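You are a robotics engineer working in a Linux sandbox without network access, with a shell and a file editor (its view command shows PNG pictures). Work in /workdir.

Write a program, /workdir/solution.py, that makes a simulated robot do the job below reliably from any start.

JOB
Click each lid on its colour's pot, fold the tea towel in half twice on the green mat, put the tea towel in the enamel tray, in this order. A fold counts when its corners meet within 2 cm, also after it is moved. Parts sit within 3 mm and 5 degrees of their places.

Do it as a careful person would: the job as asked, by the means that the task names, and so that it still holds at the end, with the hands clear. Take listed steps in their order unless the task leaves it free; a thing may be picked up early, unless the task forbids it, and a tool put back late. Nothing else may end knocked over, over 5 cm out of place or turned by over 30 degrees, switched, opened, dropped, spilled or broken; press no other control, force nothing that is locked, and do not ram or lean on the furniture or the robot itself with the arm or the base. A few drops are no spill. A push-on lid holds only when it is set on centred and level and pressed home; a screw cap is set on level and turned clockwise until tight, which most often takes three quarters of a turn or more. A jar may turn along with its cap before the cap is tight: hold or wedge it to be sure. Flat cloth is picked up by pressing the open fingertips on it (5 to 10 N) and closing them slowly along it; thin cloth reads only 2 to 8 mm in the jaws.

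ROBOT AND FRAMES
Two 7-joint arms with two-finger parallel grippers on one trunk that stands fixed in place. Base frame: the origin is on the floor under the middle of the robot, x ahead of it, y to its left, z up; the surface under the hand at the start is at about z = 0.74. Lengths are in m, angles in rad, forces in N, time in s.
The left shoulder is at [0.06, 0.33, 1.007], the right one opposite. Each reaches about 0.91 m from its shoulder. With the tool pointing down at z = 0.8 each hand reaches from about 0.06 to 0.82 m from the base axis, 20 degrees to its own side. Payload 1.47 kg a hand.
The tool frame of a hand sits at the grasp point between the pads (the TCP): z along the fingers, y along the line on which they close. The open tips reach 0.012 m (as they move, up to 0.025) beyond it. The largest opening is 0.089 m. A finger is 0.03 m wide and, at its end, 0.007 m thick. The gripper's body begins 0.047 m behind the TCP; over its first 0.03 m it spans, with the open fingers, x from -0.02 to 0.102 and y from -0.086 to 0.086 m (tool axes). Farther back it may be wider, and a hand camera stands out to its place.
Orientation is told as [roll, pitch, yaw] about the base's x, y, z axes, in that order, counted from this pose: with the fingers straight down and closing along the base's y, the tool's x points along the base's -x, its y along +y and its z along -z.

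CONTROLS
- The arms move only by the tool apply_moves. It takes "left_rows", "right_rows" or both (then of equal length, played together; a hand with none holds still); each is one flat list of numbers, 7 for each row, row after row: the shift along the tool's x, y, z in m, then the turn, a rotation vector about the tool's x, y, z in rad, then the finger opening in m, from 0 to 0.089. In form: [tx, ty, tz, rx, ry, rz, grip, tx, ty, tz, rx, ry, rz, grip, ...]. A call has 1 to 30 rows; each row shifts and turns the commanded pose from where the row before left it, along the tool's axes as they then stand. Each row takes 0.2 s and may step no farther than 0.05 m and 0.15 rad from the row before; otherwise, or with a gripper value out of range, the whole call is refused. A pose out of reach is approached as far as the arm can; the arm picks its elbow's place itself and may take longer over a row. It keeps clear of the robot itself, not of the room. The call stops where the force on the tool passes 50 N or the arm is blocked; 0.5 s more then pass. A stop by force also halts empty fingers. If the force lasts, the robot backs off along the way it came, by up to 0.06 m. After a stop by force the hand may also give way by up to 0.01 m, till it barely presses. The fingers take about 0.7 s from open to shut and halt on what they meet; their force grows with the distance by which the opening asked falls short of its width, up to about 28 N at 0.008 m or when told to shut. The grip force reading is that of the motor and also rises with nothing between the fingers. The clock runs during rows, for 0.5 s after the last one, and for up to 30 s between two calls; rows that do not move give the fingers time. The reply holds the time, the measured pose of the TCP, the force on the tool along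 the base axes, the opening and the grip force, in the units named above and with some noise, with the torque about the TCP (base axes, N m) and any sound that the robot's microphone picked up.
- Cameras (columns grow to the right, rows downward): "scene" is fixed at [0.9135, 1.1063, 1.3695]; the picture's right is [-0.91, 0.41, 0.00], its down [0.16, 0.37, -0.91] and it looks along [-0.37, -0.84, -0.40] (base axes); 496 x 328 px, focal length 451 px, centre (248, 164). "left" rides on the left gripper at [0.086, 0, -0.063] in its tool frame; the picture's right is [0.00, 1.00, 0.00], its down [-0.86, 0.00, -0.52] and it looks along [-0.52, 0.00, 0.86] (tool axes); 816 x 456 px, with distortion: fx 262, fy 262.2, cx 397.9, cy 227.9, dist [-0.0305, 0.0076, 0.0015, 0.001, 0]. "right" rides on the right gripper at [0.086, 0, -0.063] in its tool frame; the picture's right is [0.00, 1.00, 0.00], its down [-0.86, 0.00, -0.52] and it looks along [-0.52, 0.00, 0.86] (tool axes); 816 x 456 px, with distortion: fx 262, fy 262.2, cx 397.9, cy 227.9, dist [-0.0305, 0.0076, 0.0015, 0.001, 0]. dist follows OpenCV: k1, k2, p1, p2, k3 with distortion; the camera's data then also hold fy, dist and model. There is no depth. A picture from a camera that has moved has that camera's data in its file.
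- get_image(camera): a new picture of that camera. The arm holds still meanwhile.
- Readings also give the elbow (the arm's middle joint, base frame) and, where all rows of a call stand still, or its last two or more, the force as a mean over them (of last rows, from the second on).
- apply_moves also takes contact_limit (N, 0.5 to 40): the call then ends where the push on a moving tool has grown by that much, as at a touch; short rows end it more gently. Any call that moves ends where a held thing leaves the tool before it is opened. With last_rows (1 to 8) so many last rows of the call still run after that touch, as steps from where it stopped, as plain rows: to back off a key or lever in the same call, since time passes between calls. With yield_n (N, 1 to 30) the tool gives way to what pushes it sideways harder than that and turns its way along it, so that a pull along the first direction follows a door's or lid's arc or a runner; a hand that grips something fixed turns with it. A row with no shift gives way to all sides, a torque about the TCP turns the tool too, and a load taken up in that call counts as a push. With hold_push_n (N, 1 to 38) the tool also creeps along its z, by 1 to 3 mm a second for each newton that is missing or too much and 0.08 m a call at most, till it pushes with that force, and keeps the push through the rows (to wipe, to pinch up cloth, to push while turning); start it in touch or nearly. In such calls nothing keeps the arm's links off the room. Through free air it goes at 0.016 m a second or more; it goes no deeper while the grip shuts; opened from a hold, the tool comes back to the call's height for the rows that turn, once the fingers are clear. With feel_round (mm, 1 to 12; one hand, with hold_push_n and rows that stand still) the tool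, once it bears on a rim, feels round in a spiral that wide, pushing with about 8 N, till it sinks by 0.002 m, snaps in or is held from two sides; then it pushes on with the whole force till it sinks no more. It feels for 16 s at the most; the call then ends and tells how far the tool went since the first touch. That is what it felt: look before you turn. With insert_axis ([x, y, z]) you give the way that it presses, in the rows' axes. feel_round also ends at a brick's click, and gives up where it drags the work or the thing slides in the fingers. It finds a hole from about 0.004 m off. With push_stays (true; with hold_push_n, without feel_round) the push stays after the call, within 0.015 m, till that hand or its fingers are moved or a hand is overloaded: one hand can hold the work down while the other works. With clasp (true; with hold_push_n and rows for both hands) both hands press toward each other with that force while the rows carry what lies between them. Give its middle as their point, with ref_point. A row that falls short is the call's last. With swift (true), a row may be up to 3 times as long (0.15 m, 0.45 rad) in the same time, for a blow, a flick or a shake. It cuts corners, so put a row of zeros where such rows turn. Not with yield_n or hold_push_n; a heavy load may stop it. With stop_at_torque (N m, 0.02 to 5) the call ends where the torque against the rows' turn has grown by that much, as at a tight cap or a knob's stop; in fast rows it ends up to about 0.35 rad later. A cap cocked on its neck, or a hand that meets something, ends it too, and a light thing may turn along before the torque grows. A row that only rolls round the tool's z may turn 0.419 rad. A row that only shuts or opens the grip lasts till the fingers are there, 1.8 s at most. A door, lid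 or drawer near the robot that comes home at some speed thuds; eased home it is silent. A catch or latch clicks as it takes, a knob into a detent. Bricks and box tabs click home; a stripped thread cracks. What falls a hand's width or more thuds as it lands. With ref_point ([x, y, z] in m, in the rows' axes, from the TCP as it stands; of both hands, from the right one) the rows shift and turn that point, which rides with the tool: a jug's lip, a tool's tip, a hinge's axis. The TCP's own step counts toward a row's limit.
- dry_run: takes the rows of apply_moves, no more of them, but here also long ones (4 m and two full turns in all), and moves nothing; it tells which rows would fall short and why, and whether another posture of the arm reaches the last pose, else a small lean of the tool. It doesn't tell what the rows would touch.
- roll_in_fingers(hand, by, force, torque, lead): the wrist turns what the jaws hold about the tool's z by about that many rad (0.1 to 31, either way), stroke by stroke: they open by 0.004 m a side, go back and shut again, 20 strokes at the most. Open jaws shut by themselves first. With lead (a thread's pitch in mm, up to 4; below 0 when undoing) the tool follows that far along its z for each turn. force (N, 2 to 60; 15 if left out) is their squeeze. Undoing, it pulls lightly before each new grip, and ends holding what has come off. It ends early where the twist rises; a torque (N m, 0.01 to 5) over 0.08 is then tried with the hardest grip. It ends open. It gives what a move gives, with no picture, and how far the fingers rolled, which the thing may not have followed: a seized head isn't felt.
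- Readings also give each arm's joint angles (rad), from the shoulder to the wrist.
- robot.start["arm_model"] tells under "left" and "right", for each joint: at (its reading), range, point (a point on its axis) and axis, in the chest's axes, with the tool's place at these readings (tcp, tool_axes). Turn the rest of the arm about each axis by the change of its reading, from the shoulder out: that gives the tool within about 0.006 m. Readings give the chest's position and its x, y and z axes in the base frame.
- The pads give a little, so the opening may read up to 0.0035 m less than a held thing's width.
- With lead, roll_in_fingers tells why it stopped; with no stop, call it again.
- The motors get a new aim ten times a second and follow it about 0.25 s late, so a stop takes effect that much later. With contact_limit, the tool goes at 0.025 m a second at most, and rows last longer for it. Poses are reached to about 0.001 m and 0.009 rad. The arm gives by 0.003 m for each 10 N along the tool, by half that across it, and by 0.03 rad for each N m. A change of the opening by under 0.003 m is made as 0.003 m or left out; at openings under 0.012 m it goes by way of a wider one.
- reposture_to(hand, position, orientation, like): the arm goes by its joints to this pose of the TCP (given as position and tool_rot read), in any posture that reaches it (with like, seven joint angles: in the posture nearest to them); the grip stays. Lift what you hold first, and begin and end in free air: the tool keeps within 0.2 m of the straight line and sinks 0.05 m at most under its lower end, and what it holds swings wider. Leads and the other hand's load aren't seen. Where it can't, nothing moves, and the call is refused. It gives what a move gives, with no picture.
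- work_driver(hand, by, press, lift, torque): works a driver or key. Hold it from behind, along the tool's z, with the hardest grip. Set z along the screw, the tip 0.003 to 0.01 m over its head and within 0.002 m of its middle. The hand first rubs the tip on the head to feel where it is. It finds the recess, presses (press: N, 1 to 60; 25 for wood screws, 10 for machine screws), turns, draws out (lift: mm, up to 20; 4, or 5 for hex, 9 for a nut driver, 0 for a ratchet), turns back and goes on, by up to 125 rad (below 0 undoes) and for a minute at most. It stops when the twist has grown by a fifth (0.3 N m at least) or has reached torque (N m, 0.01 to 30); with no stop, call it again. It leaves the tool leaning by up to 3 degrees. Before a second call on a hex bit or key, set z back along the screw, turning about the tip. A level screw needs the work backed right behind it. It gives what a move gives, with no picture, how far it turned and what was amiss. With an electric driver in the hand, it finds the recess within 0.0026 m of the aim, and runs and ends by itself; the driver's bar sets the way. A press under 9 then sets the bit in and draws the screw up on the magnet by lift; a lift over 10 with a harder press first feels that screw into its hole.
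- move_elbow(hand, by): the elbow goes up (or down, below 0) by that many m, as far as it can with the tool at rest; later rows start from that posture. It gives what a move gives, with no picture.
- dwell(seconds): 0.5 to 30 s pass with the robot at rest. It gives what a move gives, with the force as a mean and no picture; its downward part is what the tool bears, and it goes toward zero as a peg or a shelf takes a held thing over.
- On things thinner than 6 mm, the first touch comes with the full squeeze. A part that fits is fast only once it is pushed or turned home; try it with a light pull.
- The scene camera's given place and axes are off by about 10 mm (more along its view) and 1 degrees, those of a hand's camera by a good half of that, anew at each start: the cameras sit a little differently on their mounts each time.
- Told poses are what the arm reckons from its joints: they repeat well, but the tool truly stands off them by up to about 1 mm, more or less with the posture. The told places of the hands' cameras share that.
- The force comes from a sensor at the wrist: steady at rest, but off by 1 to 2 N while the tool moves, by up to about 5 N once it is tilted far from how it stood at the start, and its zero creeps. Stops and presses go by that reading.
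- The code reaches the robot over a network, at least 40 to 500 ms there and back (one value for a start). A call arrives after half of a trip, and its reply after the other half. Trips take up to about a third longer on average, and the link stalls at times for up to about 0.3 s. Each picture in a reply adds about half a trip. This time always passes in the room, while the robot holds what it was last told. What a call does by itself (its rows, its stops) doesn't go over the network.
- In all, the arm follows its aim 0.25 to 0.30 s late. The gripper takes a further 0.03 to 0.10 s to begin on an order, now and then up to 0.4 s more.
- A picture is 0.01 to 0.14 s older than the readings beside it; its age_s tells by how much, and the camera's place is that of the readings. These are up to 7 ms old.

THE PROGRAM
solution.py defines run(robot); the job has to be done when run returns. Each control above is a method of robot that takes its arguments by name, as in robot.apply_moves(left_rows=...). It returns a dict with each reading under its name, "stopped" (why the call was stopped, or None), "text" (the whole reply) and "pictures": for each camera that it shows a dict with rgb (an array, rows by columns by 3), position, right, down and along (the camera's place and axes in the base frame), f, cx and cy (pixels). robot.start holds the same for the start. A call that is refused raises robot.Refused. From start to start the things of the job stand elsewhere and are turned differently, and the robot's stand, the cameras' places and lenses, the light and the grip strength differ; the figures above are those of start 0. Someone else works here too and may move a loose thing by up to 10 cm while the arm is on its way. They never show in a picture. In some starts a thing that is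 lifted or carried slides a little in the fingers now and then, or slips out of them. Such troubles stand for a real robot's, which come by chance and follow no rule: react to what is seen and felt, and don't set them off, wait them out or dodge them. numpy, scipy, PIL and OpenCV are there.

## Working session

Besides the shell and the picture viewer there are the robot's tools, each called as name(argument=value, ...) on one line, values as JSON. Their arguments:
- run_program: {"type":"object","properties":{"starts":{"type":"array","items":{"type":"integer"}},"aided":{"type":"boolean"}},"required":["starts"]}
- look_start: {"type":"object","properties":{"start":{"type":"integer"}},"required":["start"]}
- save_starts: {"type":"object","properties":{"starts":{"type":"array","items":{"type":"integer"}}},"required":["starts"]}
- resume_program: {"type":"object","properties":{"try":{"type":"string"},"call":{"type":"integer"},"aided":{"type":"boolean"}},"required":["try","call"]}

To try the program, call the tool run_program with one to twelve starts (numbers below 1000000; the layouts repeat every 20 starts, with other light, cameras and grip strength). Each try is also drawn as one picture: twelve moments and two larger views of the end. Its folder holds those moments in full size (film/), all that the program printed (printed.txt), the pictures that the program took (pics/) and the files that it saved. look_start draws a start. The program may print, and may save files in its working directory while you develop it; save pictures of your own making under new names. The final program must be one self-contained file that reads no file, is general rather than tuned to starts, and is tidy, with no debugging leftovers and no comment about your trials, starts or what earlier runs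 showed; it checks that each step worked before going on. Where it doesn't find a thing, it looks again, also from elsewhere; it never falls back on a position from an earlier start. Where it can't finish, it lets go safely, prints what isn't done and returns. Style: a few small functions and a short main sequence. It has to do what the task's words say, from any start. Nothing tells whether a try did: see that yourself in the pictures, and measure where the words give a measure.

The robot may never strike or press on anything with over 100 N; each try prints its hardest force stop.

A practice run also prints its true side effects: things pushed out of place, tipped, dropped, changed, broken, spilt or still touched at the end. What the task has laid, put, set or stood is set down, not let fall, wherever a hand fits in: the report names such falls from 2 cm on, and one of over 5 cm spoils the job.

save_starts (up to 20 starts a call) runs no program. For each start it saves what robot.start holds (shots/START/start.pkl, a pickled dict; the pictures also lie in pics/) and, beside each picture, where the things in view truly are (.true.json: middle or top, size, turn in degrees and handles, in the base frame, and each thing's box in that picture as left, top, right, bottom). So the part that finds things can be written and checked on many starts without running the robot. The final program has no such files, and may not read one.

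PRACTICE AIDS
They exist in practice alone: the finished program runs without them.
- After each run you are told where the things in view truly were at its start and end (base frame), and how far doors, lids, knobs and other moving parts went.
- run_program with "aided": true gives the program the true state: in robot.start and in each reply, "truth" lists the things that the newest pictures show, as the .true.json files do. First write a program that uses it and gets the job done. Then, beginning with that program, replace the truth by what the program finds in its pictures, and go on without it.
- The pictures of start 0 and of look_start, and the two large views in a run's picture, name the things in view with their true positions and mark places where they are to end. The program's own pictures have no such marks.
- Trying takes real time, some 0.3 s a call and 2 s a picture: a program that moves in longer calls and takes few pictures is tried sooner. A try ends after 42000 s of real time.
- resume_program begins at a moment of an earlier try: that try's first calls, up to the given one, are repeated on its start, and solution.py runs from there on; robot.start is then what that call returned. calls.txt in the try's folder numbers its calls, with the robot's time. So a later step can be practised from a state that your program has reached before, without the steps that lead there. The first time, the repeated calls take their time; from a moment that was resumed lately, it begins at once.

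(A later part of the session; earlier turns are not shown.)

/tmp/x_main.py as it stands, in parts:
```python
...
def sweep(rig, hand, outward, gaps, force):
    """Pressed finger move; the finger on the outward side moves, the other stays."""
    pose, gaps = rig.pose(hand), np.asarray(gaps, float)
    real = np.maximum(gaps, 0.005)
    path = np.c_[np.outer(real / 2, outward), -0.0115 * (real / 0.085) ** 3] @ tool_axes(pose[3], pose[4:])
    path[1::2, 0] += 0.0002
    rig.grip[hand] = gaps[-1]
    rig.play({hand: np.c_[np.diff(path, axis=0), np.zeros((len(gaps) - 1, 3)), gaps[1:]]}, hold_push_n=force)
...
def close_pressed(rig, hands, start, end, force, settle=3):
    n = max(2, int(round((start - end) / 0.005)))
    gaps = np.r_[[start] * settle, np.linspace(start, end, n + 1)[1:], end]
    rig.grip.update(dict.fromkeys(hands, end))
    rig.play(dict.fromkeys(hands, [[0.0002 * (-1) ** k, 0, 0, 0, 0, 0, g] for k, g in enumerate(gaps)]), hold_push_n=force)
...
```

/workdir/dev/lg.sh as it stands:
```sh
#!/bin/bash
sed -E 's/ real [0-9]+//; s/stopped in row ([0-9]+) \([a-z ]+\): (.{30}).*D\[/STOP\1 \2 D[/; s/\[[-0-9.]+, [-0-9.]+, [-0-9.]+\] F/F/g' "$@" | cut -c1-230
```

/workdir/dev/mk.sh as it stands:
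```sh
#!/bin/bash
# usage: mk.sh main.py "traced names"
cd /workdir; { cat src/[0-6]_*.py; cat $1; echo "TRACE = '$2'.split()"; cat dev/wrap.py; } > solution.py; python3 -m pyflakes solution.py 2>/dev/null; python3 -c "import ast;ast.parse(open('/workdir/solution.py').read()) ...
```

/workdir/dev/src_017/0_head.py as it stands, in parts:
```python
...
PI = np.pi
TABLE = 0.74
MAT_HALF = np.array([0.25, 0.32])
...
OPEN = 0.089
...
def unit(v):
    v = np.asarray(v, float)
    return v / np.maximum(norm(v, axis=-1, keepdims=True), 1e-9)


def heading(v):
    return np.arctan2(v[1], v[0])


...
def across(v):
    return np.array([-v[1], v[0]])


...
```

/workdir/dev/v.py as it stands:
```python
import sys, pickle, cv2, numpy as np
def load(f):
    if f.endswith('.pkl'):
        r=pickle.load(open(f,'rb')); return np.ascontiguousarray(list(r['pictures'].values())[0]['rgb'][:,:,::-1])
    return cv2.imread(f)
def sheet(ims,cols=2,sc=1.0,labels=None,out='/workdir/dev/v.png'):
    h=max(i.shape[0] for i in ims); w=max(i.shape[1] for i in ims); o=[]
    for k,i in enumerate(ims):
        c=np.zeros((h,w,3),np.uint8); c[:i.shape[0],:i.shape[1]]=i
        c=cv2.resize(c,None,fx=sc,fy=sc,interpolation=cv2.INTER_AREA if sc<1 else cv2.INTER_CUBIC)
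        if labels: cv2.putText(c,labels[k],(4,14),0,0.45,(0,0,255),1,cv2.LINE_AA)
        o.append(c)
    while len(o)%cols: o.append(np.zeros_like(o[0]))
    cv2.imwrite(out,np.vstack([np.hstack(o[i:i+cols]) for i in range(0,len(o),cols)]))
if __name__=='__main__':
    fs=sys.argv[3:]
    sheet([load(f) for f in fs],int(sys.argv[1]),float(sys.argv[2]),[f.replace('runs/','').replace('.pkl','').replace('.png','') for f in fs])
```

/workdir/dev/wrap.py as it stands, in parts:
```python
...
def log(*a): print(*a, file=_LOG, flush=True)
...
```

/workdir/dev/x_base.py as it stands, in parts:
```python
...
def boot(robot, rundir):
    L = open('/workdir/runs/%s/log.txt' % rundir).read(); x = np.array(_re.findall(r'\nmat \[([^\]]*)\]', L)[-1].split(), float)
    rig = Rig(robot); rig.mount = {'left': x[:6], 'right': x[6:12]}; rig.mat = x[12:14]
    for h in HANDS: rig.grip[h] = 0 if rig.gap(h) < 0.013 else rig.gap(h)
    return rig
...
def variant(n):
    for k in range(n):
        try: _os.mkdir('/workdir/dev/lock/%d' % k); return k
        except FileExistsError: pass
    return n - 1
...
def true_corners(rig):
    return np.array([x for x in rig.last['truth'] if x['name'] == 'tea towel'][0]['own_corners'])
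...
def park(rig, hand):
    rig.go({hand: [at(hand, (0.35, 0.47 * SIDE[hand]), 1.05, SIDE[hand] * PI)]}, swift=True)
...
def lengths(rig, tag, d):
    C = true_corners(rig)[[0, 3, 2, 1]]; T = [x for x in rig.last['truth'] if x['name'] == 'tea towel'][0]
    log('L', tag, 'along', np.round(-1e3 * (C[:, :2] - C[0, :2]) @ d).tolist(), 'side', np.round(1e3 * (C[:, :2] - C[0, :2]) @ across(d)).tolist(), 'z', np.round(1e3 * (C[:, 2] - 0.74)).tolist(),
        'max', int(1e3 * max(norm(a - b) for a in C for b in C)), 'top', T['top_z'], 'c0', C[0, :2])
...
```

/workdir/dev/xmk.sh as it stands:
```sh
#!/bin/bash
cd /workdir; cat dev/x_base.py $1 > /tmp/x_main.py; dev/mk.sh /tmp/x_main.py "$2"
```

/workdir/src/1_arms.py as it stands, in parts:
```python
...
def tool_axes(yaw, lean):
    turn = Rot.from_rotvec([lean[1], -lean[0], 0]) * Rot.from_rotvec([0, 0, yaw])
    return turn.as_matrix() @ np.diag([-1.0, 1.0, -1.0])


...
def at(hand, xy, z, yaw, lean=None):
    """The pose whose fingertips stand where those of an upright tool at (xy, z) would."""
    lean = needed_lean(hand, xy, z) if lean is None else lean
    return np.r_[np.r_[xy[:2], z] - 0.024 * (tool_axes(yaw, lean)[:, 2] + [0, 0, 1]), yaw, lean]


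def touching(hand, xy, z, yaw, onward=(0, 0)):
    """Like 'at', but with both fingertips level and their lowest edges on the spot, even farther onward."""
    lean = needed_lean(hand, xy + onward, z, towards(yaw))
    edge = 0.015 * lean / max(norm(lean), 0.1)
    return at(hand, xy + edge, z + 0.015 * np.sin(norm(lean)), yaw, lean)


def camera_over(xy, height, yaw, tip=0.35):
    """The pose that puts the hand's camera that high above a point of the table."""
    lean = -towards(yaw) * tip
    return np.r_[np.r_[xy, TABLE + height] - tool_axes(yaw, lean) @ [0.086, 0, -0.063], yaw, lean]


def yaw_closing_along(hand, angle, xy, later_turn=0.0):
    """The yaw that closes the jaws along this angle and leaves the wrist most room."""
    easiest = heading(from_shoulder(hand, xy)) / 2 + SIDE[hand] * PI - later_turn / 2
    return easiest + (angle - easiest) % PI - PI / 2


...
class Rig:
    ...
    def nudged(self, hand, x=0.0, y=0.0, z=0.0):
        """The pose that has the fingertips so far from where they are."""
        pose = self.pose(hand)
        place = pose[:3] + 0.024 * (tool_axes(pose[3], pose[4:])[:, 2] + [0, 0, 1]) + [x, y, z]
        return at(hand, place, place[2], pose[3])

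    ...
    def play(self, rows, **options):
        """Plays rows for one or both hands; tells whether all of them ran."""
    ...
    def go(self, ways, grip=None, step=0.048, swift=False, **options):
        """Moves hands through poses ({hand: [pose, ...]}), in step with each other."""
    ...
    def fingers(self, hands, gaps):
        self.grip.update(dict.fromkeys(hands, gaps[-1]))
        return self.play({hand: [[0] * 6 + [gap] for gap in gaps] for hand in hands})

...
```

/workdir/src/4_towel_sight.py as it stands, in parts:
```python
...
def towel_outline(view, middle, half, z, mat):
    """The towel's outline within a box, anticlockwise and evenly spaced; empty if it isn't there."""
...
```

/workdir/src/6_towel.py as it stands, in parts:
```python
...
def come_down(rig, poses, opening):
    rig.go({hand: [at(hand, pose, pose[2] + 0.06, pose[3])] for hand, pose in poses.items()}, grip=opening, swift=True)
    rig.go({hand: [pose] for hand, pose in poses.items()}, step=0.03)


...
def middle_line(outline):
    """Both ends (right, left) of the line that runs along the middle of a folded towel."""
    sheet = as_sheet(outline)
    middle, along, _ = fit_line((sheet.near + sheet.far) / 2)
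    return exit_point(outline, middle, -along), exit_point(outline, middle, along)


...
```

```bash
cd /workdir; rm -rf dev/lock/*; tail -5 runs/047_start17/calls.txt; cat >> dev/x_base.py <<'EOF'
def push_end(rig, hand, start, d, travels, floor, force=4):
    yaw = yaw_closing_along(hand, heading(d), start)
    come_down(rig, {hand: touching(hand, start - 0.007 * d, floor + 0.028, yaw)}, 0.0)
    pose = rig.pose(hand); axes = tool_axes(pose[3], pose[4:])
    for k, travel in enumerate(travels):
        n = int(travel / 0.003) + 1; step = np.r_[d * travel / n, 0] @ axes
        rig.play({hand: [[0.0002 * (-1) ** j, 0, 0, 0, 0, 0, 0] for j in range(4 if k == 0 else 0)] + [[*step, 0, 0, 0, 0]] * n}, hold_push_n=force)
        lengths(rig, 'pushed', d); rig.view(hand)
    rig.go({hand: [rig.nudged(hand, *(-0.004 * d), 0.003), rig.nudged(hand, *(-0.004 * d), 0.05)]}); lengths(rig, 'off', d)
EOF
cat > dev/x1.py <<'EOF'
def run(robot):
    rig = boot(robot, '017_start17'); v = variant(2)
    tray = np.array([0.5, 0.27]); Y = np.array([0, 1.0]); Z = np.zeros(2); T = TABLE + 0.013
    if v == 0:
        view = rig.view('right'); outline = towel_outline(view, rig.mat, MAT_HALF + 0.1, TABLE + 0.027, rig.mat)
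        end, fold = middle_line(outline); d = unit(fold - end); log(v, end, fold, d); lengths(rig, 'start', d)
        park(rig, 'right'); yaw = heading(d) + PI / 2; O = 0.044
        p = fold + 0.012 * across(d) + (0.004 - O / 2) * d
        come_down(rig, {'left': at('left', p, TABLE + 0.031, yaw, Z)}, O); lengths(rig, 'down', d); rig.view('left')
        gaps = np.array([O, 0.036, 0.028, 0.02, 0.014, 0.006])
        rig.play({'left': [[*(np.r_[d * (a - b) / 2, 0] @ tool_axes(yaw, Z)), 0, 0, 0, b] for a, b in zip(gaps, gaps[1:])]}); rig.grip['left'] = 0.006
        lengths(rig, 'shut', d); rig.view('left'); p = rig.pose('left')[:2]
        rig.go({'left': [at('left', p - b * d, TABLE + h, yaw, Z) for b, h in ((0.01, 0.07), (0.1, 0.2), (0.1, 0.28))]}, step=0.04); lengths(rig, 'hang', d); rig.view('left')
        rig.go({'left': [at('left', tray + [0, 0.17], T + 0.28, PI, Z), at('left', tray + [0, 0.15], T + 0.26, PI, Z)]}); lengths(rig, 'over', -Y)
        rig.go({'left': [at('left', tray + y * Y, T + h, PI, Z) for y, h in ((0.09, 0.21), (0.03, 0.16), (-0.07, 0.06), (-0.095, 0.034))]}, step=0.025); lengths(rig, 'land', -Y); rig.view('left')
        rig.fingers(['left'], [0.016, 0.03]); rig.go({'left': [rig.nudged('left', y=-0.02, z=0.003), rig.nudged('left', y=-0.025, z=0.04)]}, step=0.01); lengths(rig, 'released', -Y)
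        rig.go({'left': [rig.nudged('left', z=0.05), camera_over((0.47, 0.27), 0.27, PI)]}, grip=OPEN, swift=True); rig.view('left')
        d = -Y
    else:
        d = Y
    C = true_corners(rig); s = C[:, :2] @ d; log('ends', s)
    lengths(rig, 'before', d); spread_ = s.max() - s.min()
    start = np.array([C[:, 0].mean() + 0.06, 0]) + (s.min() - 0.009) * d
    push_end(rig, 'left', start, d, [0.009 + spread_ / 2, spread_ / 2, 0.008], T)
    rig.go({'left': [rig.nudged('left', z=0.05), camera_over((0.47, 0.27), 0.27, PI)]}, grip=OPEN, swift=True); rig.view('left')
EOF
dev/xmk.sh dev/x1.py ""
```

```text
108 257.8 s apply_moves
109 258.4 s get_image
110 259.7 s apply_moves
111 261.9 s apply_moves
112 262.3 s get_image
```

resume_program(try="044_start17", call=92, aided=true)

```text
start 17: the program ran to its end; ended at 274 s after 27 calls; force stops 0; side effects: none; picture: runs/049_start17/film.png
truly, at the start (base frame, m): pot lid middle [0.257, 0.208, 0.757], turned -90.0 degrees; pot lid middle [0.261, 0.44, 0.754], turned -105.0 degrees; pot lid middle [0.247, 0.117, 0.757], turned 129.0 degrees; pot lid middle [0.257, 0.27, 0.757], turned -90.0 degrees; pot lid middle [0.257, 0.332, 0.757], turned -90.0 degrees; tea towel middle [0.331, -0.399, 0.759], its own corners [[0.323, -0.362, 0.741], [0.451, -0.472, 0.743], [0.372, -0.424, 0.793], [0.21, -0.346, 0.741]], 25% lying open; green mat top [0.45, -0.22, 0.74], turned 90.0 degrees; enamel tray top [0.5, 0.27, 0.753], turned -90.0 degrees; drying rack middle [0.53, 0.615, 0.754], turned -90.0 degrees; enamel tray middle [0.5, 0.27, 0.761], turned -90.0 degrees
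truly, at the end (base frame, m): pot lid middle [0.257, 0.208, 0.757], turned -90.0 degrees; pot lid middle [0.261, 0.44, 0.754], turned -105.0 degrees; pot lid middle [0.247, 0.117, 0.757], turned 129.0 degrees; pot lid middle [0.257, 0.27, 0.757], turned -90.0 degrees; pot lid middle [0.257, 0.332, 0.757], turned -90.0 degrees; tea towel middle [0.503, 0.221, 0.767], its own corners [[0.42, 0.345, 0.754], [0.399, 0.267, 0.766], [0.453, 0.23, 0.754], [0.611, 0.161, 0.754]], 26% lying open; green mat top [0.45, -0.22, 0.74], turned 90.0 degrees; enamel tray top [0.5, 0.27, 0.753], turned -90.0 degrees; finger paint set middle [0.335, 0.27, 0.769], turned -90.0 degrees; finger paint board middle [0.425, 0.27, 0.744], turned -90.0 degrees; enamel tray middle [0.5, 0.27, 0.761], turned -90.0 degrees; drying rack middle [0.53, 0.615, 0.754], turned -90.0 degrees
```

resume_program(try="047_start17", call=111, aided=true)

```text
start 17: the program ran to its end; ended at 279 s after 11 calls; force stops 0; side effects: none; picture: runs/050_start17/film.png
truly, at the start (base frame, m): pot lid middle [0.257, 0.208, 0.757], turned -90.0 degrees; pot lid middle [0.261, 0.44, 0.754], turned -105.0 degrees; pot lid middle [0.247, 0.117, 0.757], turned 129.0 degrees; pot lid middle [0.257, 0.27, 0.757], turned -90.0 degrees; pot lid middle [0.257, 0.332, 0.757], turned -90.0 degrees; tea towel middle [0.331, -0.399, 0.759], its own corners [[0.323, -0.362, 0.741], [0.451, -0.472, 0.743], [0.372, -0.424, 0.793], [0.21, -0.346, 0.741]], 25% lying open; green mat top [0.45, -0.22, 0.74], turned 90.0 degrees; enamel tray top [0.5, 0.27, 0.753], turned -90.0 degrees; drying rack middle [0.53, 0.615, 0.754], turned -90.0 degrees; enamel tray middle [0.5, 0.27, 0.761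], turned -90.0 degrees
truly, at the end (base frame, m): pot lid middle [0.257, 0.209, 0.757], turned -90.0 degrees; pot lid middle [0.261, 0.44, 0.754], turned -105.0 degrees; pot lid middle [0.247, 0.117, 0.757], turned 129.0 degrees; pot lid middle [0.257, 0.27, 0.757], turned -90.0 degrees; pot lid middle [0.257, 0.332, 0.757], turned -90.0 degrees; tea towel middle [0.501, 0.31, 0.761], its own corners [[0.424, 0.241, 0.754], [0.428, 0.229, 0.756], [0.43, 0.213, 0.754], [0.419, 0.239, 0.756]], 24% lying open; green mat top [0.45, -0.22, 0.74], turned 90.0 degrees; enamel tray top [0.507, 0.296, 0.753], turned -93.0 degrees; finger paint set middle [0.335, 0.27, 0.769], turned -90.0 degrees; finger paint board middle [0.425, 0.27, 0.744], turned -90.0 degrees; enamel tray middle [0.507, 0.296, 0.761], turned -93.0 degrees; drying rack middle [0.53, 0.615, 0.754], turned -90.0 degrees
```

```bash
cd /workdir; dev/lg.sh runs/049_start17/log.txt runs/050_start17/log.txt | grep -v shot0; python3 dev/v.py 4 0.55 runs/049_start17/shot*.pkl runs/050_start17/shot*.pkl
```

```text
0 [ 0.42563418 -0.21297895] [ 0.50730328 -0.02320824] [0.39530426 0.91855024]
L start along [0.0, 3.0, -4.0, -13.0] side [0.0, -1.0, -8.0, -7.0] z [1.0, 2.0, 4.0, 5.0] max 17 top 0.77 c0 [ 0.352 -0.181]
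  #2 t=224.6 r [0.3502, -0.4693, 1.0515] F[0.3, 0.1, 0.2] gap 0.0888 0.0   D[3, 9, 15, 9, 9, 17] Z[1, 5, 4, 2]
  #3 t=227.5 l [0.49, -0.0346, 0.8315] F[-0.1, -0.3, 0.0] gap 0.0444 0.1   D[3, 9, 15, 9, 9, 17] Z[1, 5, 4, 2]
  #4 t=229.3 l [0.4892, -0.035, 0.7702] F[0.1, -0.1, 0.4] gap 0.0444 0.0   D[3, 9, 15, 9, 9, 17] Z[1, 5, 4, 2]
L down along [0.0, 3.0, -4.0, -13.0] side [0.0, -1.0, -8.0, -7.0] z [1.0, 2.0, 4.0, 5.0] max 17 top 0.77 c0 [ 0.352 -0.181]
  #6 t=232.8 l [0.4964, -0.0183, 0.7708] F[0.2, 0.3, 1.6] gap 0.0115 17.6   D[2, 18, 33, 17, 16, 35] Z[1, 5, 4, 2]
L shut along [0.0, 2.0, -15.0, -33.0] side [0.0, -1.0, -7.0, -3.0] z [1.0, 2.0, 4.0, 5.0] max 35 top 0.776 c0 [ 0.353 -0.178]
  #8 t=236.2 l [0.4568, -0.1094, 1.0191] F[0.0, -0.1, -0.9] gap 0.0115 17.1   D[129, 131, 72, 14, 126, 130] Z[48, 98, 3, 1]
L hang along [0.0, 43.0, 28.0, 46.0] side [0.0, -113.0, -114.0, -25.0] z [48.0, 1.0, 3.0, 98.0] max 131 top 1.018 c0 [ 0.376 -0.062]
  #10 t=241.4 l [0.4993, 0.419, 1.011] F[0.0, -0.1, -0.2] gap 0.0115 17.9   D[190, 96, 55, 138, 85, 195] Z[34, 87, 18, 15]
L over along [0.0, -87.0, -78.0, -18.0] side [0.0, 168.0, 30.0, 0.0] z [34.0, 15.0, 18.0, 87.0] max 195 top 1.009 c0 [0.445 0.406]
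  #11 t=246.4 l [0.5001, 0.1752, 0.7893] F[-0.1, -0.1, 0.2] gap 0.0115 17.3   D[245, 69, 83, 142, 118, 210] Z[14, 29, 14, 16]
L land along [0.0, -95.0, -84.0, -81.0] side [0.0, 226.0, 84.0, 16.0] z [14.0, 16.0, 14.0, 29.0] max 245 top 0.802 c0 [0.386 0.369]
  #13 t=248.7 l [0.5, 0.1751, 0.7892] F[-0.2, -0.1, 0.2] gap 0.0304 0.0   D[246, 72, 80, 143, 118, 214] Z[14, 26, 15, 16]
  #14 t=251.3 l [0.4997, 0.1504, 0.8292] F[0.0, -0.1, 0.1] gap 0.0304 0.1   D[245, 73, 79, 142, 118, 215] Z[14, 23, 15, 16]
L released along [0.0, -95.0, -84.0, -78.0] side [0.0, 226.0, 84.0, 11.0] z [14.0, 16.0, 15.0, 23.0] max 245 top 0.801 c0 [0.386 0.369]
  #15 t=252.8 l [0.4108, 0.2707, 0.9214] F[0.0, 0.0, 0.2] gap 0.0888 0.0   D[245, 73, 79, 142, 118, 215] Z[14, 23, 15, 16]
ends [-0.369 -0.291 -0.285 -0.274]
L before along [0.0, -95.0, -84.0, -78.0] side [0.0, 226.0, 84.0, 11.0] z [14.0, 16.0, 15.0, 23.0] max 245 top 0.801 c0 [0.386 0.369]
  #17 t=255.6 l [0.5266, 0.3854, 0.8409] F[0.0, -0.3, 0.3] gap 0.0000 22.3   D[245, 73, 79, 142, 118, 215] Z[14, 23, 15, 16]
  #18 t=257.0 l [0.5259, 0.3847, 0.7816] F[0.2, -0.3, 0.2] gap 0.0000 22.3   D[247, 73, 79, 144, 118, 217] Z[14, 23, 14, 16]
  #19 t=262.6 l [0.5267, 0.3282, 0.7792] F[0.0, 0.6, 4.2] gap 0.0000 22.1 {'hold_push_n': 4}  D[253, 70, 79, 154, 118, 224] Z[14, 24, 14, 15]
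L pushed along [0.0, -128.0, -98.0, -79.0] side [0.0, 219.0, 67.0, 0.0] z [14.0, 15.0, 14.0, 24.0] max 253 top 0.8 c0 [0.395 0.351]
  #21 t=267.5 l [0.5269, 0.2801, 0.7793] F[-0.3, 0.6, 4.2] gap 0.0000 22.3 {'hold_push_n': 4}  D[258, 64, 78, 170, 118, 232] Z[14, 25, 14, 15]
L pushed along [0.0, -168.0, -113.0, -76.0] side [0.0, 197.0, 36.0, -16.0] z [14.0, 15.0, 14.0, 25.0] max 258 top 0.801 c0 [0.417 0.341]
  #23 t=269.7 l [0.5269, 0.2722, 0.7793] F[0.0, 0.7, 4.0] gap 0.0000 21.9 {'hold_push_n': 4}  D[259, 63, 77, 173, 116, 234] Z[14, 26, 14, 15]
L pushed along [0.0, -175.0, -113.0, -74.0] side [0.0, 192.0, 30.0, -19.0] z [14.0, 15.0, 14.0, 26.0] max 259 top 0.801 c0 [0.422 0.339]
  #25 t=271.9 l [0.5251, 0.2762, 0.8272] F[-0.1, -0.4, 0.1] gap 0.0000 22.0   D[256, 65, 81, 173, 118, 236] Z[14, 21, 14, 14]
L off along [0.0, -180.0, -117.0, -76.0] side [0.0, 183.0, 21.0, -29.0] z [14.0, 14.0, 14.0, 21.0] max 256 top 0.813 c0 [0.431 0.344]
  #26 t=273.5 l [0.4116, 0.2699, 0.921] F[-0.2, -0.6, -0.3] gap 0.0888 0.1   D[265, 66, 81, 172, 119, 237] Z[14, 26, 14, 14]
ends [0.199 0.188 0.171 0.198]
L before along [0.0, 1.0, 28.0, 11.0] side [0.0, 5.0, -7.0, -4.0] z [14.0, 16.0, 14.0, 16.0] max 29 top 0.783 c0 [0.424 0.199]
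  #1 t=263.5 l [0.4855, 0.1544, 0.8403] F[0.0, -0.5, 0.6] gap 0.0000 22.2   D[5, 17, 11, 29, 28, 13] Z[14, 16, 14, 16]
  #2 t=265.6 l [0.4856, 0.1556, 0.7815] F[0.0, -0.3, 0.2] gap 0.0000 22.2   D[5, 17, 11, 29, 28, 13] Z[14, 16, 14, 16]
  #3 t=269.0 l [0.4869, 0.1772, 0.7771] F[0.6, -2.6, 4.1] gap 0.0000 21.8 {'hold_push_n': 4}  D[5, 16, 12, 29, 28, 14] Z[14, 16, 14, 16]
L pushed along [0.0, 1.0, 28.0, 12.0] side [0.0, 5.0, -6.0, -4.0] z [14.0, 16.0, 14.0, 16.0] max 29 top 0.782 c0 [0.425 0.216]
  #5 t=271.7 l [0.486, 0.1914, 0.7771] F[-0.8, -3.4, 5.1] gap 0.0000 22.2 {'hold_push_n': 4}  D[5, 16, 12, 28, 27, 13] Z[14, 17, 14, 16]
L pushed along [0.0, 1.0, 27.0, 11.0] side [0.0, 5.0, -6.0, -4.0] z [14.0, 16.0, 14.0, 17.0] max 28 top 0.783 c0 [0.424 0.23 ]
  #7 t=274.0 l [0.4857, 0.2014, 0.7771] F[0.7, -0.5, 3.4] gap 0.0000 22.1 {'hold_push_n': 4}  D[5, 17, 12, 28, 28, 12] Z[14, 17, 14, 16]
L pushed along [0.0, 2.0, 28.0, 11.0] side [0.0, 5.0, -6.0, -4.0] z [14.0, 16.0, 14.0, 17.0] max 28 top 0.782 c0 [0.424 0.241]
  #9 t=276.0 l [0.485, 0.1977, 0.825] F[-0.2, -0.1, -0.1] gap 0.0000 21.4   D[5, 16, 12, 28, 28, 13] Z[14, 16, 14, 16]
L off along [0.0, 2.0, 28.0, 12.0] side [0.0, 5.0, -6.0, -4.0] z [14.0, 16.0, 14.0, 16.0] max 28 top 0.782 c0 [0.424 0.241]
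  #10 t=278.1 l [0.4109, 0.2686, 0.9219] F[0.2, -0.4, 0.1] gap 0.0888 0.0   D[5, 16, 12, 28, 28, 13] Z[14, 16, 14, 16]
```

View /workdir/dev/v.png

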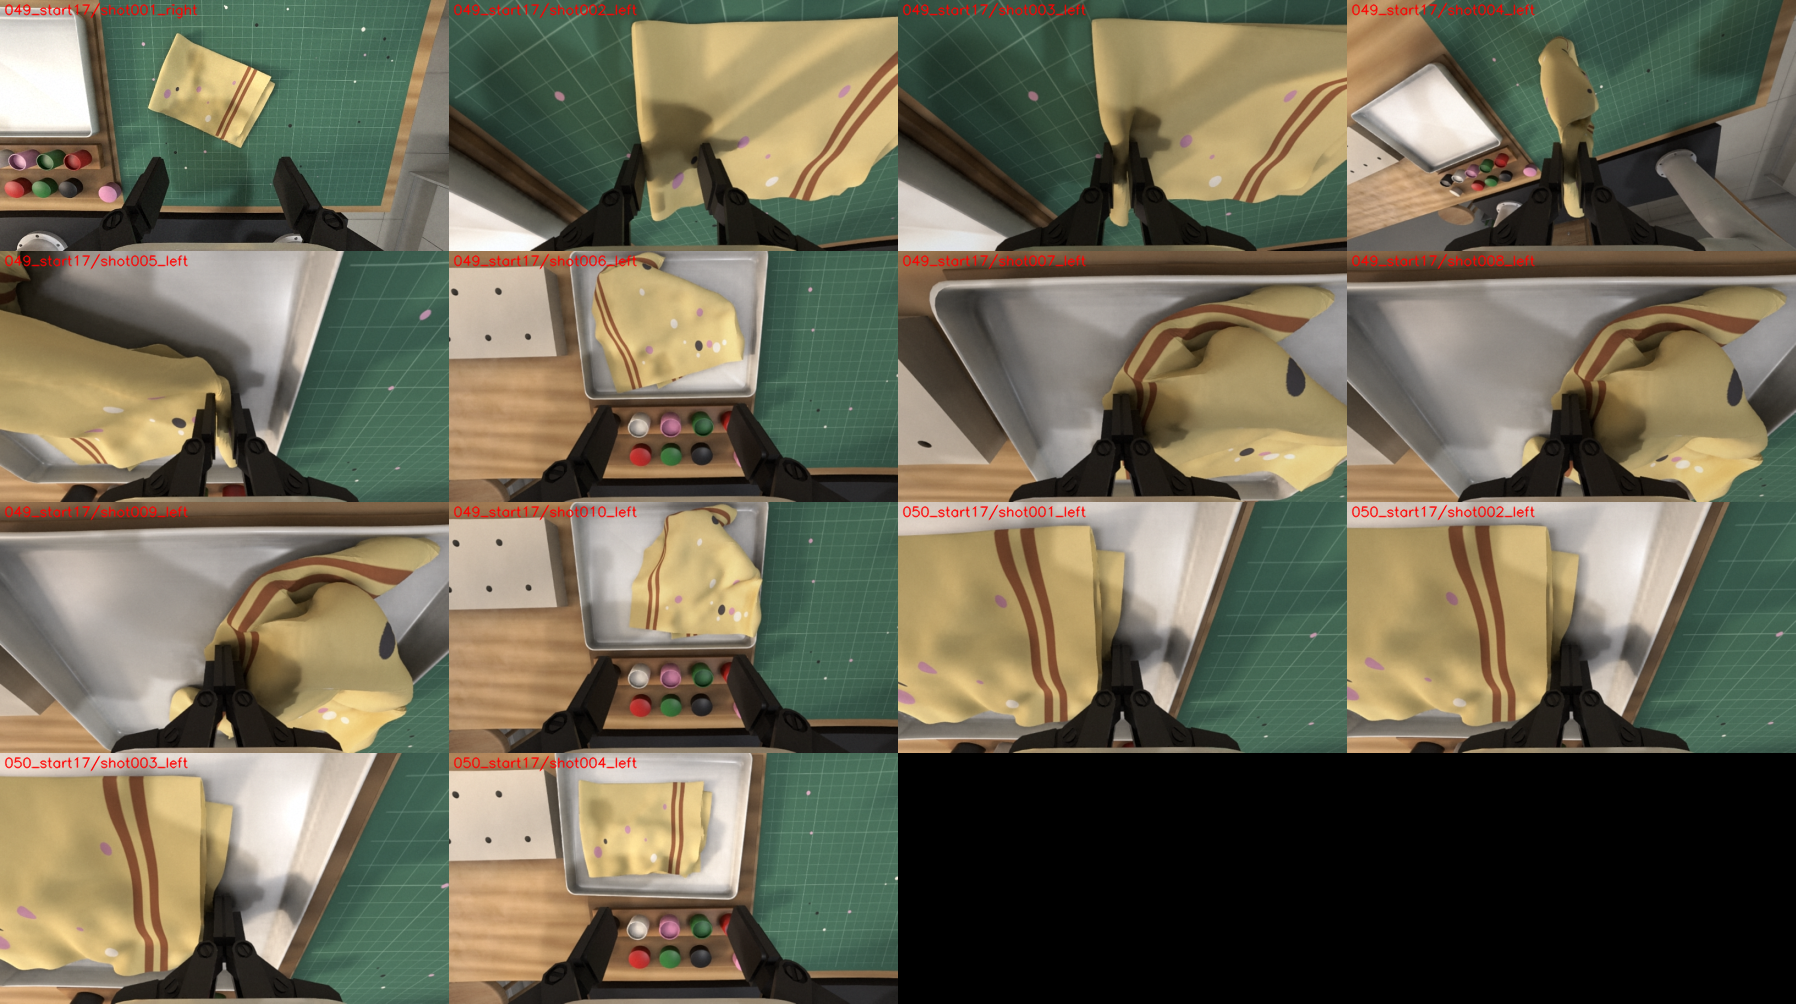

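```bash
cd /workdir; python3 dev/t_pack.py 3 044_start17:7 050_start17:4 047_start17:8 045_start17:4 033_start17:4 040_start17:7; cat runs/040_start17/log.txt | dev/lg.sh | grep -E "^(L|C)" | head -30
```

```text
C pinched [[-136, 200, 3], [-123, -180, 1], [-117, -186, 1], [-131, 196, 1]] max 386
C shut [[-127, 200, 3], [-121, -170, 2], [-114, -179, 1], [-122, 197, 1]] max 379
C lifted [[-119, 179, 3], [-121, -145, 2], [-114, -154, 1], [-114, 176, 1]] max 333
C hang [[-111, 45, 55], [-127, 32, 92], [-119, 26, 79], [-106, 36, 52]] max 45
C land [[-191, -117, 1], [-184, -102, 6], [-183, -112, 3], [-185, -133, 1]] max 31
C opened [[-190, -117, 1], [-183, -102, 6], [-182, -111, 3], [-184, -133, 1]] max 31
C released [[-198, -137, 1], [-191, -122, 6], [-190, -131, 3], [-192, -153, 1]] max 31
```

View /workdir/dev/v.png

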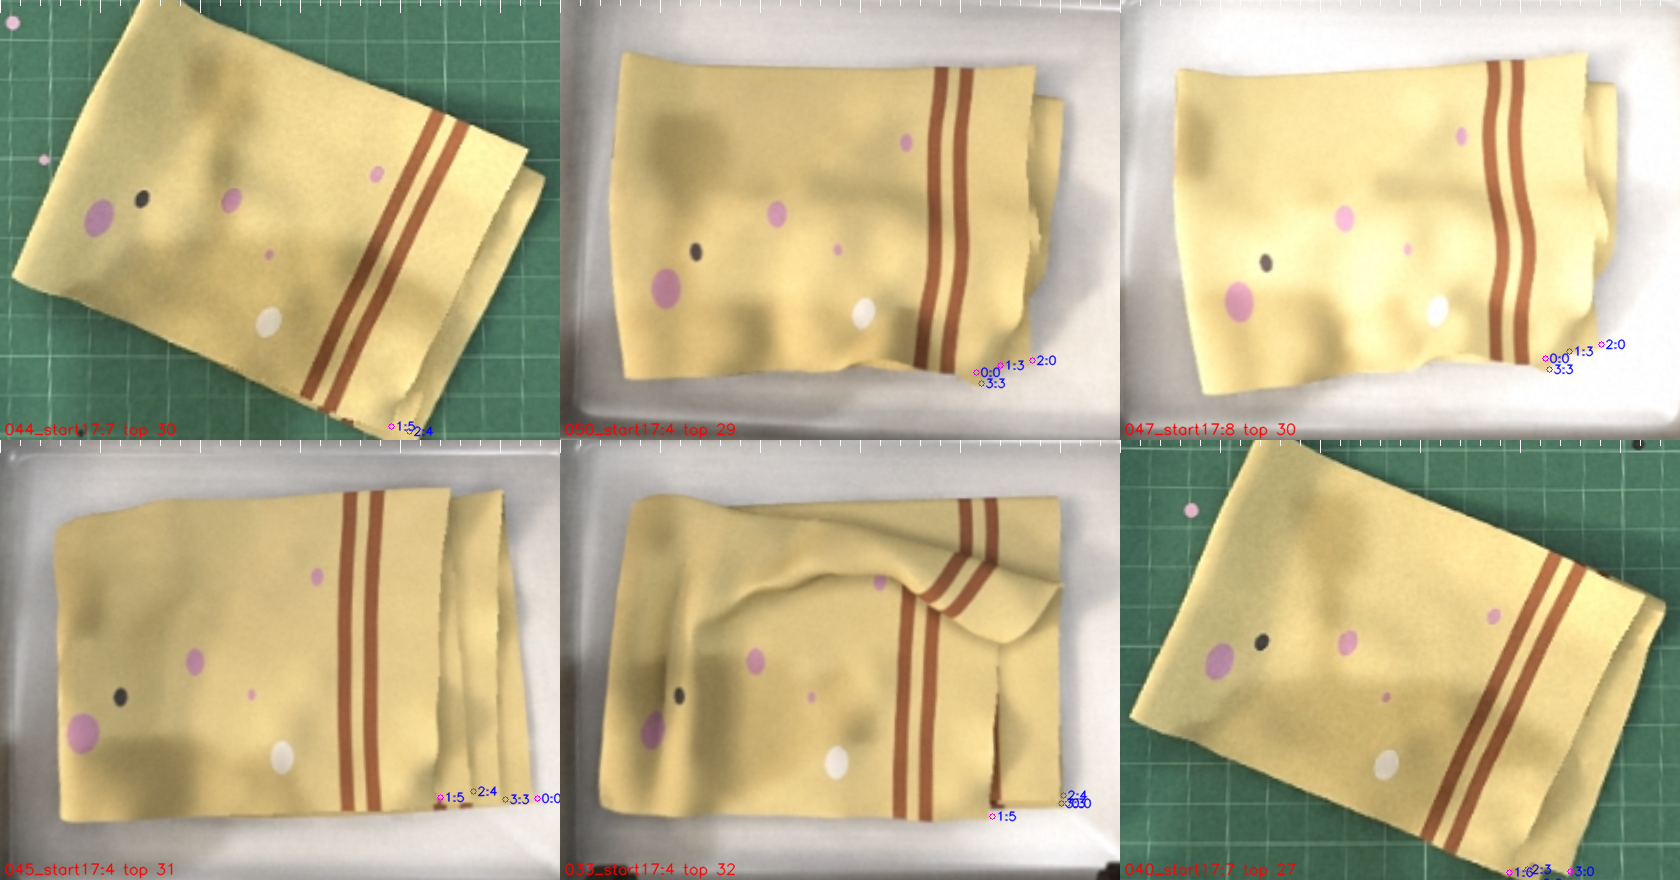

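```bash
cd /workdir; rm -rf dev/lock/*; cat > dev/x1.py <<'EOF'
def run(robot):
    rig = boot(robot, '017_start17')
    view = rig.view('right'); outline = towel_outline(view, rig.mat, MAT_HALF + 0.1, TABLE + 0.005, rig.mat)
    end, fold = middle_line(outline); d = unit(fold - end); log(end, fold, d); lengths(rig, 'start', d)
    park(rig, 'right'); tray = np.array([0.5, 0.27]); Y = np.array([0, 1.0]); Z = np.zeros(2); T = TABLE + 0.013; floor = TABLE
    for inset, O, low in ((0.044, 0.078, 0.095), (0.03, 0.078, 0.085)):
        C = true_corners(rig)[:, :2].mean(0)
        p = C + inset * d - 0.063 * across(d)
        yaw = heading(d); turn = PI / 2 - heading(d)
        come_down(rig, {'left': at('left', p, floor + 0.027, yaw, Z)}, O)
        close_pressed(rig, ['left'], O, 0.025, 10); lengths(rig, 'pinched', d); rig.view('left')
        rig.go({'left': [rig.pose('left') + [0, 0, 0.004, 0, 0, 0]]})
        rig.fingers(['left'], [0.016, 0.009]); lengths(rig, 'shut', d); rig.view('left')
        rig.go({'left': [at('left', p + b * d, floor + h, yaw, Z) for b, h in ((0, 0.07), (0.07, 0.17), (0.12, 0.25))]}, step=0.04); lengths(rig, 'hang', d); rig.view('left')
        yaw += turn; G = tray + [-0.015, inset - 0.1]
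        rig.go({'left': [at('left', (G[0], tray[1] + 0.11), T + h, yaw, Z) for h in (0.24, 0.2)]}, step=0.04)
        rig.go({'left': [at('left', (G[0], tray[1] + 0.07), T + 0.16, yaw, Z), at('left', G, T + low, yaw, Z)]}, step=0.025); lengths(rig, 'low', Y); rig.view('left')
        rig.go({'left': [at('left', G, T + 0.035, yaw, Z)]}, step=0.015); lengths(rig, 'land', Y); rig.view('left')
        sweep(rig, 'left', Z, [0.009] * 4 + list(np.linspace(0.016, 0.085, 10)) + [0.085], 6); lengths(rig, 'widened', Y)
        rig.go({'left': [rig.pose('left') + [0, 0, 0.04, 0, 0, 0]]}); lengths(rig, 'released', Y)
        rig.go({'left': [rig.nudged('left', z=0.05), camera_over((0.47, 0.27), 0.27, PI)]}, grip=OPEN, swift=True); view = rig.view('left')
        d, floor = Y, T
EOF
dev/xmk.sh dev/x1.py ""
```

```text
(no output)
```

resume_program(try="044_start17", call=92, aided=true)

```text
start 17: the program ran to its end; ended at 298 s after 38 calls; force stops 0; side effects: none; picture: runs/051_start17/film.png
truly, at the start (base frame, m): pot lid middle [0.257, 0.208, 0.757], turned -90.0 degrees; pot lid middle [0.261, 0.44, 0.754], turned -105.0 degrees; pot lid middle [0.247, 0.117, 0.757], turned 129.0 degrees; pot lid middle [0.257, 0.27, 0.757], turned -90.0 degrees; pot lid middle [0.257, 0.332, 0.757], turned -90.0 degrees; tea towel middle [0.331, -0.399, 0.759], its own corners [[0.323, -0.362, 0.741], [0.451, -0.472, 0.743], [0.372, -0.424, 0.793], [0.21, -0.346, 0.741]], 25% lying open; green mat top [0.45, -0.22, 0.74], turned 90.0 degrees; enamel tray top [0.5, 0.27, 0.753], turned -90.0 degrees; drying rack middle [0.53, 0.615, 0.754], turned -90.0 degrees; enamel tray middle [0.5, 0.27, 0.761], turned -90.0 degrees
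truly, at the end (base frame, m): pot lid middle [0.257, 0.208, 0.757], turned -90.0 degrees; pot lid middle [0.261, 0.44, 0.754], turned -106.0 degrees; pot lid middle [0.247, 0.117, 0.757], turned 129.0 degrees; pot lid middle [0.257, 0.27, 0.757], turned -90.0 degrees; pot lid middle [0.257, 0.332, 0.757], turned -90.0 degrees; tea towel middle [0.489, 0.309, 0.767], its own corners [[0.414, 0.311, 0.754], [0.52, 0.167, 0.754], [0.472, 0.248, 0.754], [0.413, 0.31, 0.756]], 26% lying open; green mat top [0.45, -0.22, 0.74], turned 90.0 degrees; enamel tray top [0.5, 0.27, 0.753], turned -90.0 degrees; finger paint set middle [0.335, 0.27, 0.769], turned -90.0 degrees; finger paint board middle [0.425, 0.27, 0.744], turned -90.0 degrees; enamel tray middle [0.5, 0.27, 0.761], turned -90.0 degrees; drying rack middle [0.53, 0.615, 0.754], turned -90.0 degrees
```

```bash
cd /workdir; dev/lg.sh runs/051_start17/log.txt | grep -v shot0; python3 dev/v.py 4 0.55 runs/051_start17/shot*.pkl
```

```text
[ 0.42313605 -0.21924226] [ 0.51117739 -0.01431253] [0.39473093 0.91879677]
L start along [0.0, 3.0, -4.0, -13.0] side [0.0, -1.0, -8.0, -7.0] z [1.0, 2.0, 4.0, 5.0] max 17 top 0.77 c0 [ 0.352 -0.181]
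  #2 t=224.6 r [0.3502, -0.4693, 1.0515] F[0.3, 0.1, 0.2] gap 0.0888 0.0   D[3, 9, 15, 9, 9, 17] Z[1, 5, 4, 2]
  #3 t=227.4 l [0.4347, -0.1645, 0.8273] F[-0.1, -0.1, 0.1] gap 0.0780 0.1   D[3, 9, 15, 9, 9, 17] Z[1, 5, 4, 2]
  #4 t=229.8 l [0.4316, -0.1638, 0.7658] F[0.0, -0.2, 0.2] gap 0.0780 0.0   D[3, 10, 14, 9, 9, 16] Z[1, 6, 4, 2]
  #5 t=235.5 l [0.4312, -0.1663, 0.7694] F[-1.7, 0.7, 10.3] gap 0.0248 3.5 {'hold_push_n': 10}  D[3, 12, 17, 10, 9, 20] Z[1, 8, 5, 2]
L pinched along [0.0, 3.0, -3.0, -15.0] side [0.0, -0.0, -9.0, -7.0] z [1.0, 2.0, 5.0, 8.0] max 20 top 0.772 c0 [ 0.37 -0.19]
  #7 t=237.4 l [0.4311, -0.1653, 0.7699] F[-0.5, -1.5, 3.8] gap 0.0236 1.1   D[2, 11, 18, 11, 11, 19] Z[1, 8, 5, 2]
  #8 t=239.6 l [0.4318, -0.1651, 0.7703] F[0.0, -1.3, 4.3] gap 0.0137 17.5   D[2, 11, 21, 13, 14, 21] Z[1, 7, 5, 2]
L shut along [0.0, 1.0, -6.0, -17.0] side [0.0, -2.0, -13.0, -12.0] z [1.0, 2.0, 5.0, 7.0] max 21 top 0.775 c0 [ 0.37 -0.19]
  #10 t=243.8 l [0.4803, -0.053, 0.9866] F[-0.1, -0.3, -0.1] gap 0.0127 15.6   D[3, 7, 222, 219, 219, 221] Z[1, 191, 191, 2]
L hang along [0.0, 2.0, -91.0, -99.0] side [0.0, -2.0, -61.0, -60.0] z [1.0, 2.0, 191.0, 191.0] max 222 top 0.992 c0 [ 0.361 -0.144]
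  #12 t=248.7 l [0.4859, 0.3794, 0.9529] F[-0.1, -0.2, -0.2] gap 0.0076 0.3   D[2, 4, 184, 180, 181, 183] Z[14, 164, 160, 15]
  #13 t=251.5 l [0.4857, 0.2134, 0.8479] F[-0.1, -0.3, 0.0] gap 0.0076 0.5   D[2, 7, 108, 114, 112, 110] Z[14, 58, 54, 15]
L low along [0.0, -2.0, 80.0, 77.0] side [0.0, 1.0, -69.0, -63.0] z [14.0, 15.0, 54.0, 58.0] max 114 top 0.858 c0 [0.41  0.255]
  #15 t=254.0 l [0.4841, 0.2144, 0.7877] F[-0.2, -0.1, 1.0] gap 0.0076 0.3   D[2, 4, 88, 94, 92, 90] Z[14, 15, 14, 15]
L land along [0.0, -2.0, 80.0, 76.0] side [0.0, 1.0, -46.0, -45.0] z [14.0, 15.0, 14.0, 15.0] max 94 top 0.797 c0 [0.41  0.255]
  #17 t=259.7 l [0.4854, 0.2144, 0.7695] F[0.0, 0.0, 5.4] gap 0.0844 1.7 {'hold_push_n': 6}  D[2, 12, 77, 90, 88, 79] Z[14, 14, 14, 15]
L widened along [0.0, -2.0, 86.0, 77.0] side [0.0, 1.0, -20.0, -11.0] z [14.0, 15.0, 14.0, 14.0] max 90 top 0.785 c0 [0.41  0.255]
  #18 t=260.8 l [0.4837, 0.2151, 0.8073] F[-0.2, -0.3, -0.1] gap 0.0840 0.0   D[2, 11, 81, 91, 89, 83] Z[14, 14, 14, 15]
L released along [0.0, -2.0, 88.0, 81.0] side [0.0, 1.0, -17.0, -8.0] z [14.0, 15.0, 14.0, 14.0] max 91 top 0.787 c0 [0.41  0.255]
  #19 t=263.0 l [0.4118, 0.2697, 0.9209] F[-0.1, -0.1, 0.1] gap 0.0888 0.1   D[2, 11, 81, 91, 89, 83] Z[14, 14, 14, 15]
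  #21 t=265.9 l [0.479, 0.2429, 0.8401] F[-0.2, -0.3, 0.1] gap 0.0780 0.0   D[2, 11, 81, 91, 89, 83] Z[14, 14, 14, 15]
  #22 t=267.5 l [0.4786, 0.2423, 0.7801] F[-0.3, -0.2, 0.4] gap 0.0780 0.0   D[2, 11, 90, 99, 97, 92] Z[14, 14, 14, 15]
  #23 t=273.1 l [0.4819, 0.2422, 0.7809] F[-0.1, -0.2, 10.1] gap 0.0228 0.1 {'hold_push_n': 10}  D[4, 7, 67, 73, 74, 66] Z[14, 15, 14, 15]
L pinched along [0.0, 0.0, 72.0, 65.0] side [0.0, 4.0, 19.0, 18.0] z [14.0, 15.0, 14.0, 15.0] max 74 top 0.79 c0 [0.446 0.25 ]
  #25 t=274.9 l [0.4808, 0.2425, 0.782] F[0.7, -0.3, 4.5] gap 0.0223 0.4   D[3, 7, 71, 77, 78, 71] Z[14, 15, 14, 15]
  #26 t=276.8 l [0.4796, 0.2419, 0.7818] F[0.1, -0.3, 4.5] gap 0.0120 14.5   D[4, 7, 65, 72, 73, 65] Z[14, 14, 14, 15]
L shut along [0.0, 0.0, 71.0, 64.0] side [0.0, 4.0, 18.0, 16.0] z [14.0, 15.0, 14.0, 14.0] max 73 top 0.792 c0 [0.442 0.25 ]
  #28 t=280.5 l [0.4773, 0.3652, 1.0015] F[-0.1, -0.2, 0.0] gap 0.0103 10.5   D[2, 181, 186, 73, 73, 184] Z[14, 195, 17, 16]
L hang along [0.0, 1.0, -8.0, 6.0] side [0.0, 0.0, -73.0, -43.0] z [14.0, 16.0, 17.0, 195.0] max 186 top 1.013 c0 [0.418 0.311]
  #30 t=282.7 l [0.485, 0.3793, 0.9523] F[-0.1, -0.3, -0.1] gap 0.0103 10.9   D[2, 130, 141, 71, 71, 139] Z[14, 146, 17, 16]
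  #31 t=285.8 l [0.4864, 0.1999, 0.8381] F[-0.4, 0.0, 0.3] gap 0.0084 5.6   D[1, 101, 175, 78, 78, 174] Z[14, 23, 14, 15]
L low along [0.0, 1.0, 59.0, 156.0] side [0.0, 1.0, -52.0, -79.0] z [14.0, 15.0, 14.0, 23.0] max 175 top 0.85 c0 [0.414 0.311]
  #33 t=288.3 l [0.4857, 0.1998, 0.7881] F[0.0, -0.1, 0.6] gap 0.0084 5.1   D[2, 81, 161, 80, 80, 160] Z[14, 14, 14, 16]
L land along [0.0, 1.0, 64.0, 138.0] side [0.0, 1.0, -49.0, -83.0] z [14.0, 16.0, 14.0, 14.0] max 161 top 0.8 c0 [0.414 0.311]
  #35 t=293.7 l [0.4854, 0.1999, 0.7685] F[-0.5, -0.5, 3.5] gap 0.0856 1.3 {'hold_push_n': 6}  D[2, 84, 166, 84, 84, 166] Z[14, 14, 14, 16]
L widened along [0.0, 1.0, 63.0, 140.0] side [0.0, 1.0, -57.0, -91.0] z [14.0, 16.0, 14.0, 14.0] max 166 top 0.799 c0 [0.414 0.311]
  #36 t=294.9 l [0.4853, 0.201, 0.8069] F[-0.2, 0.2, 0.3] gap 0.0852 0.1   D[2, 95, 180, 85, 85, 180] Z[14, 14, 14, 16]
L released along [0.0, 1.0, 63.0, 144.0] side [0.0, 1.0, -58.0, -109.0] z [14.0, 16.0, 14.0, 14.0] max 180 top 0.807 c0 [0.414 0.311]
  #37 t=297.1 l [0.4105, 0.2703, 0.9218] F[0.0, -0.2, 0.4] gap 0.0888 0.1   D[2, 94, 178, 85, 85, 178] Z[14, 14, 14, 16]
```

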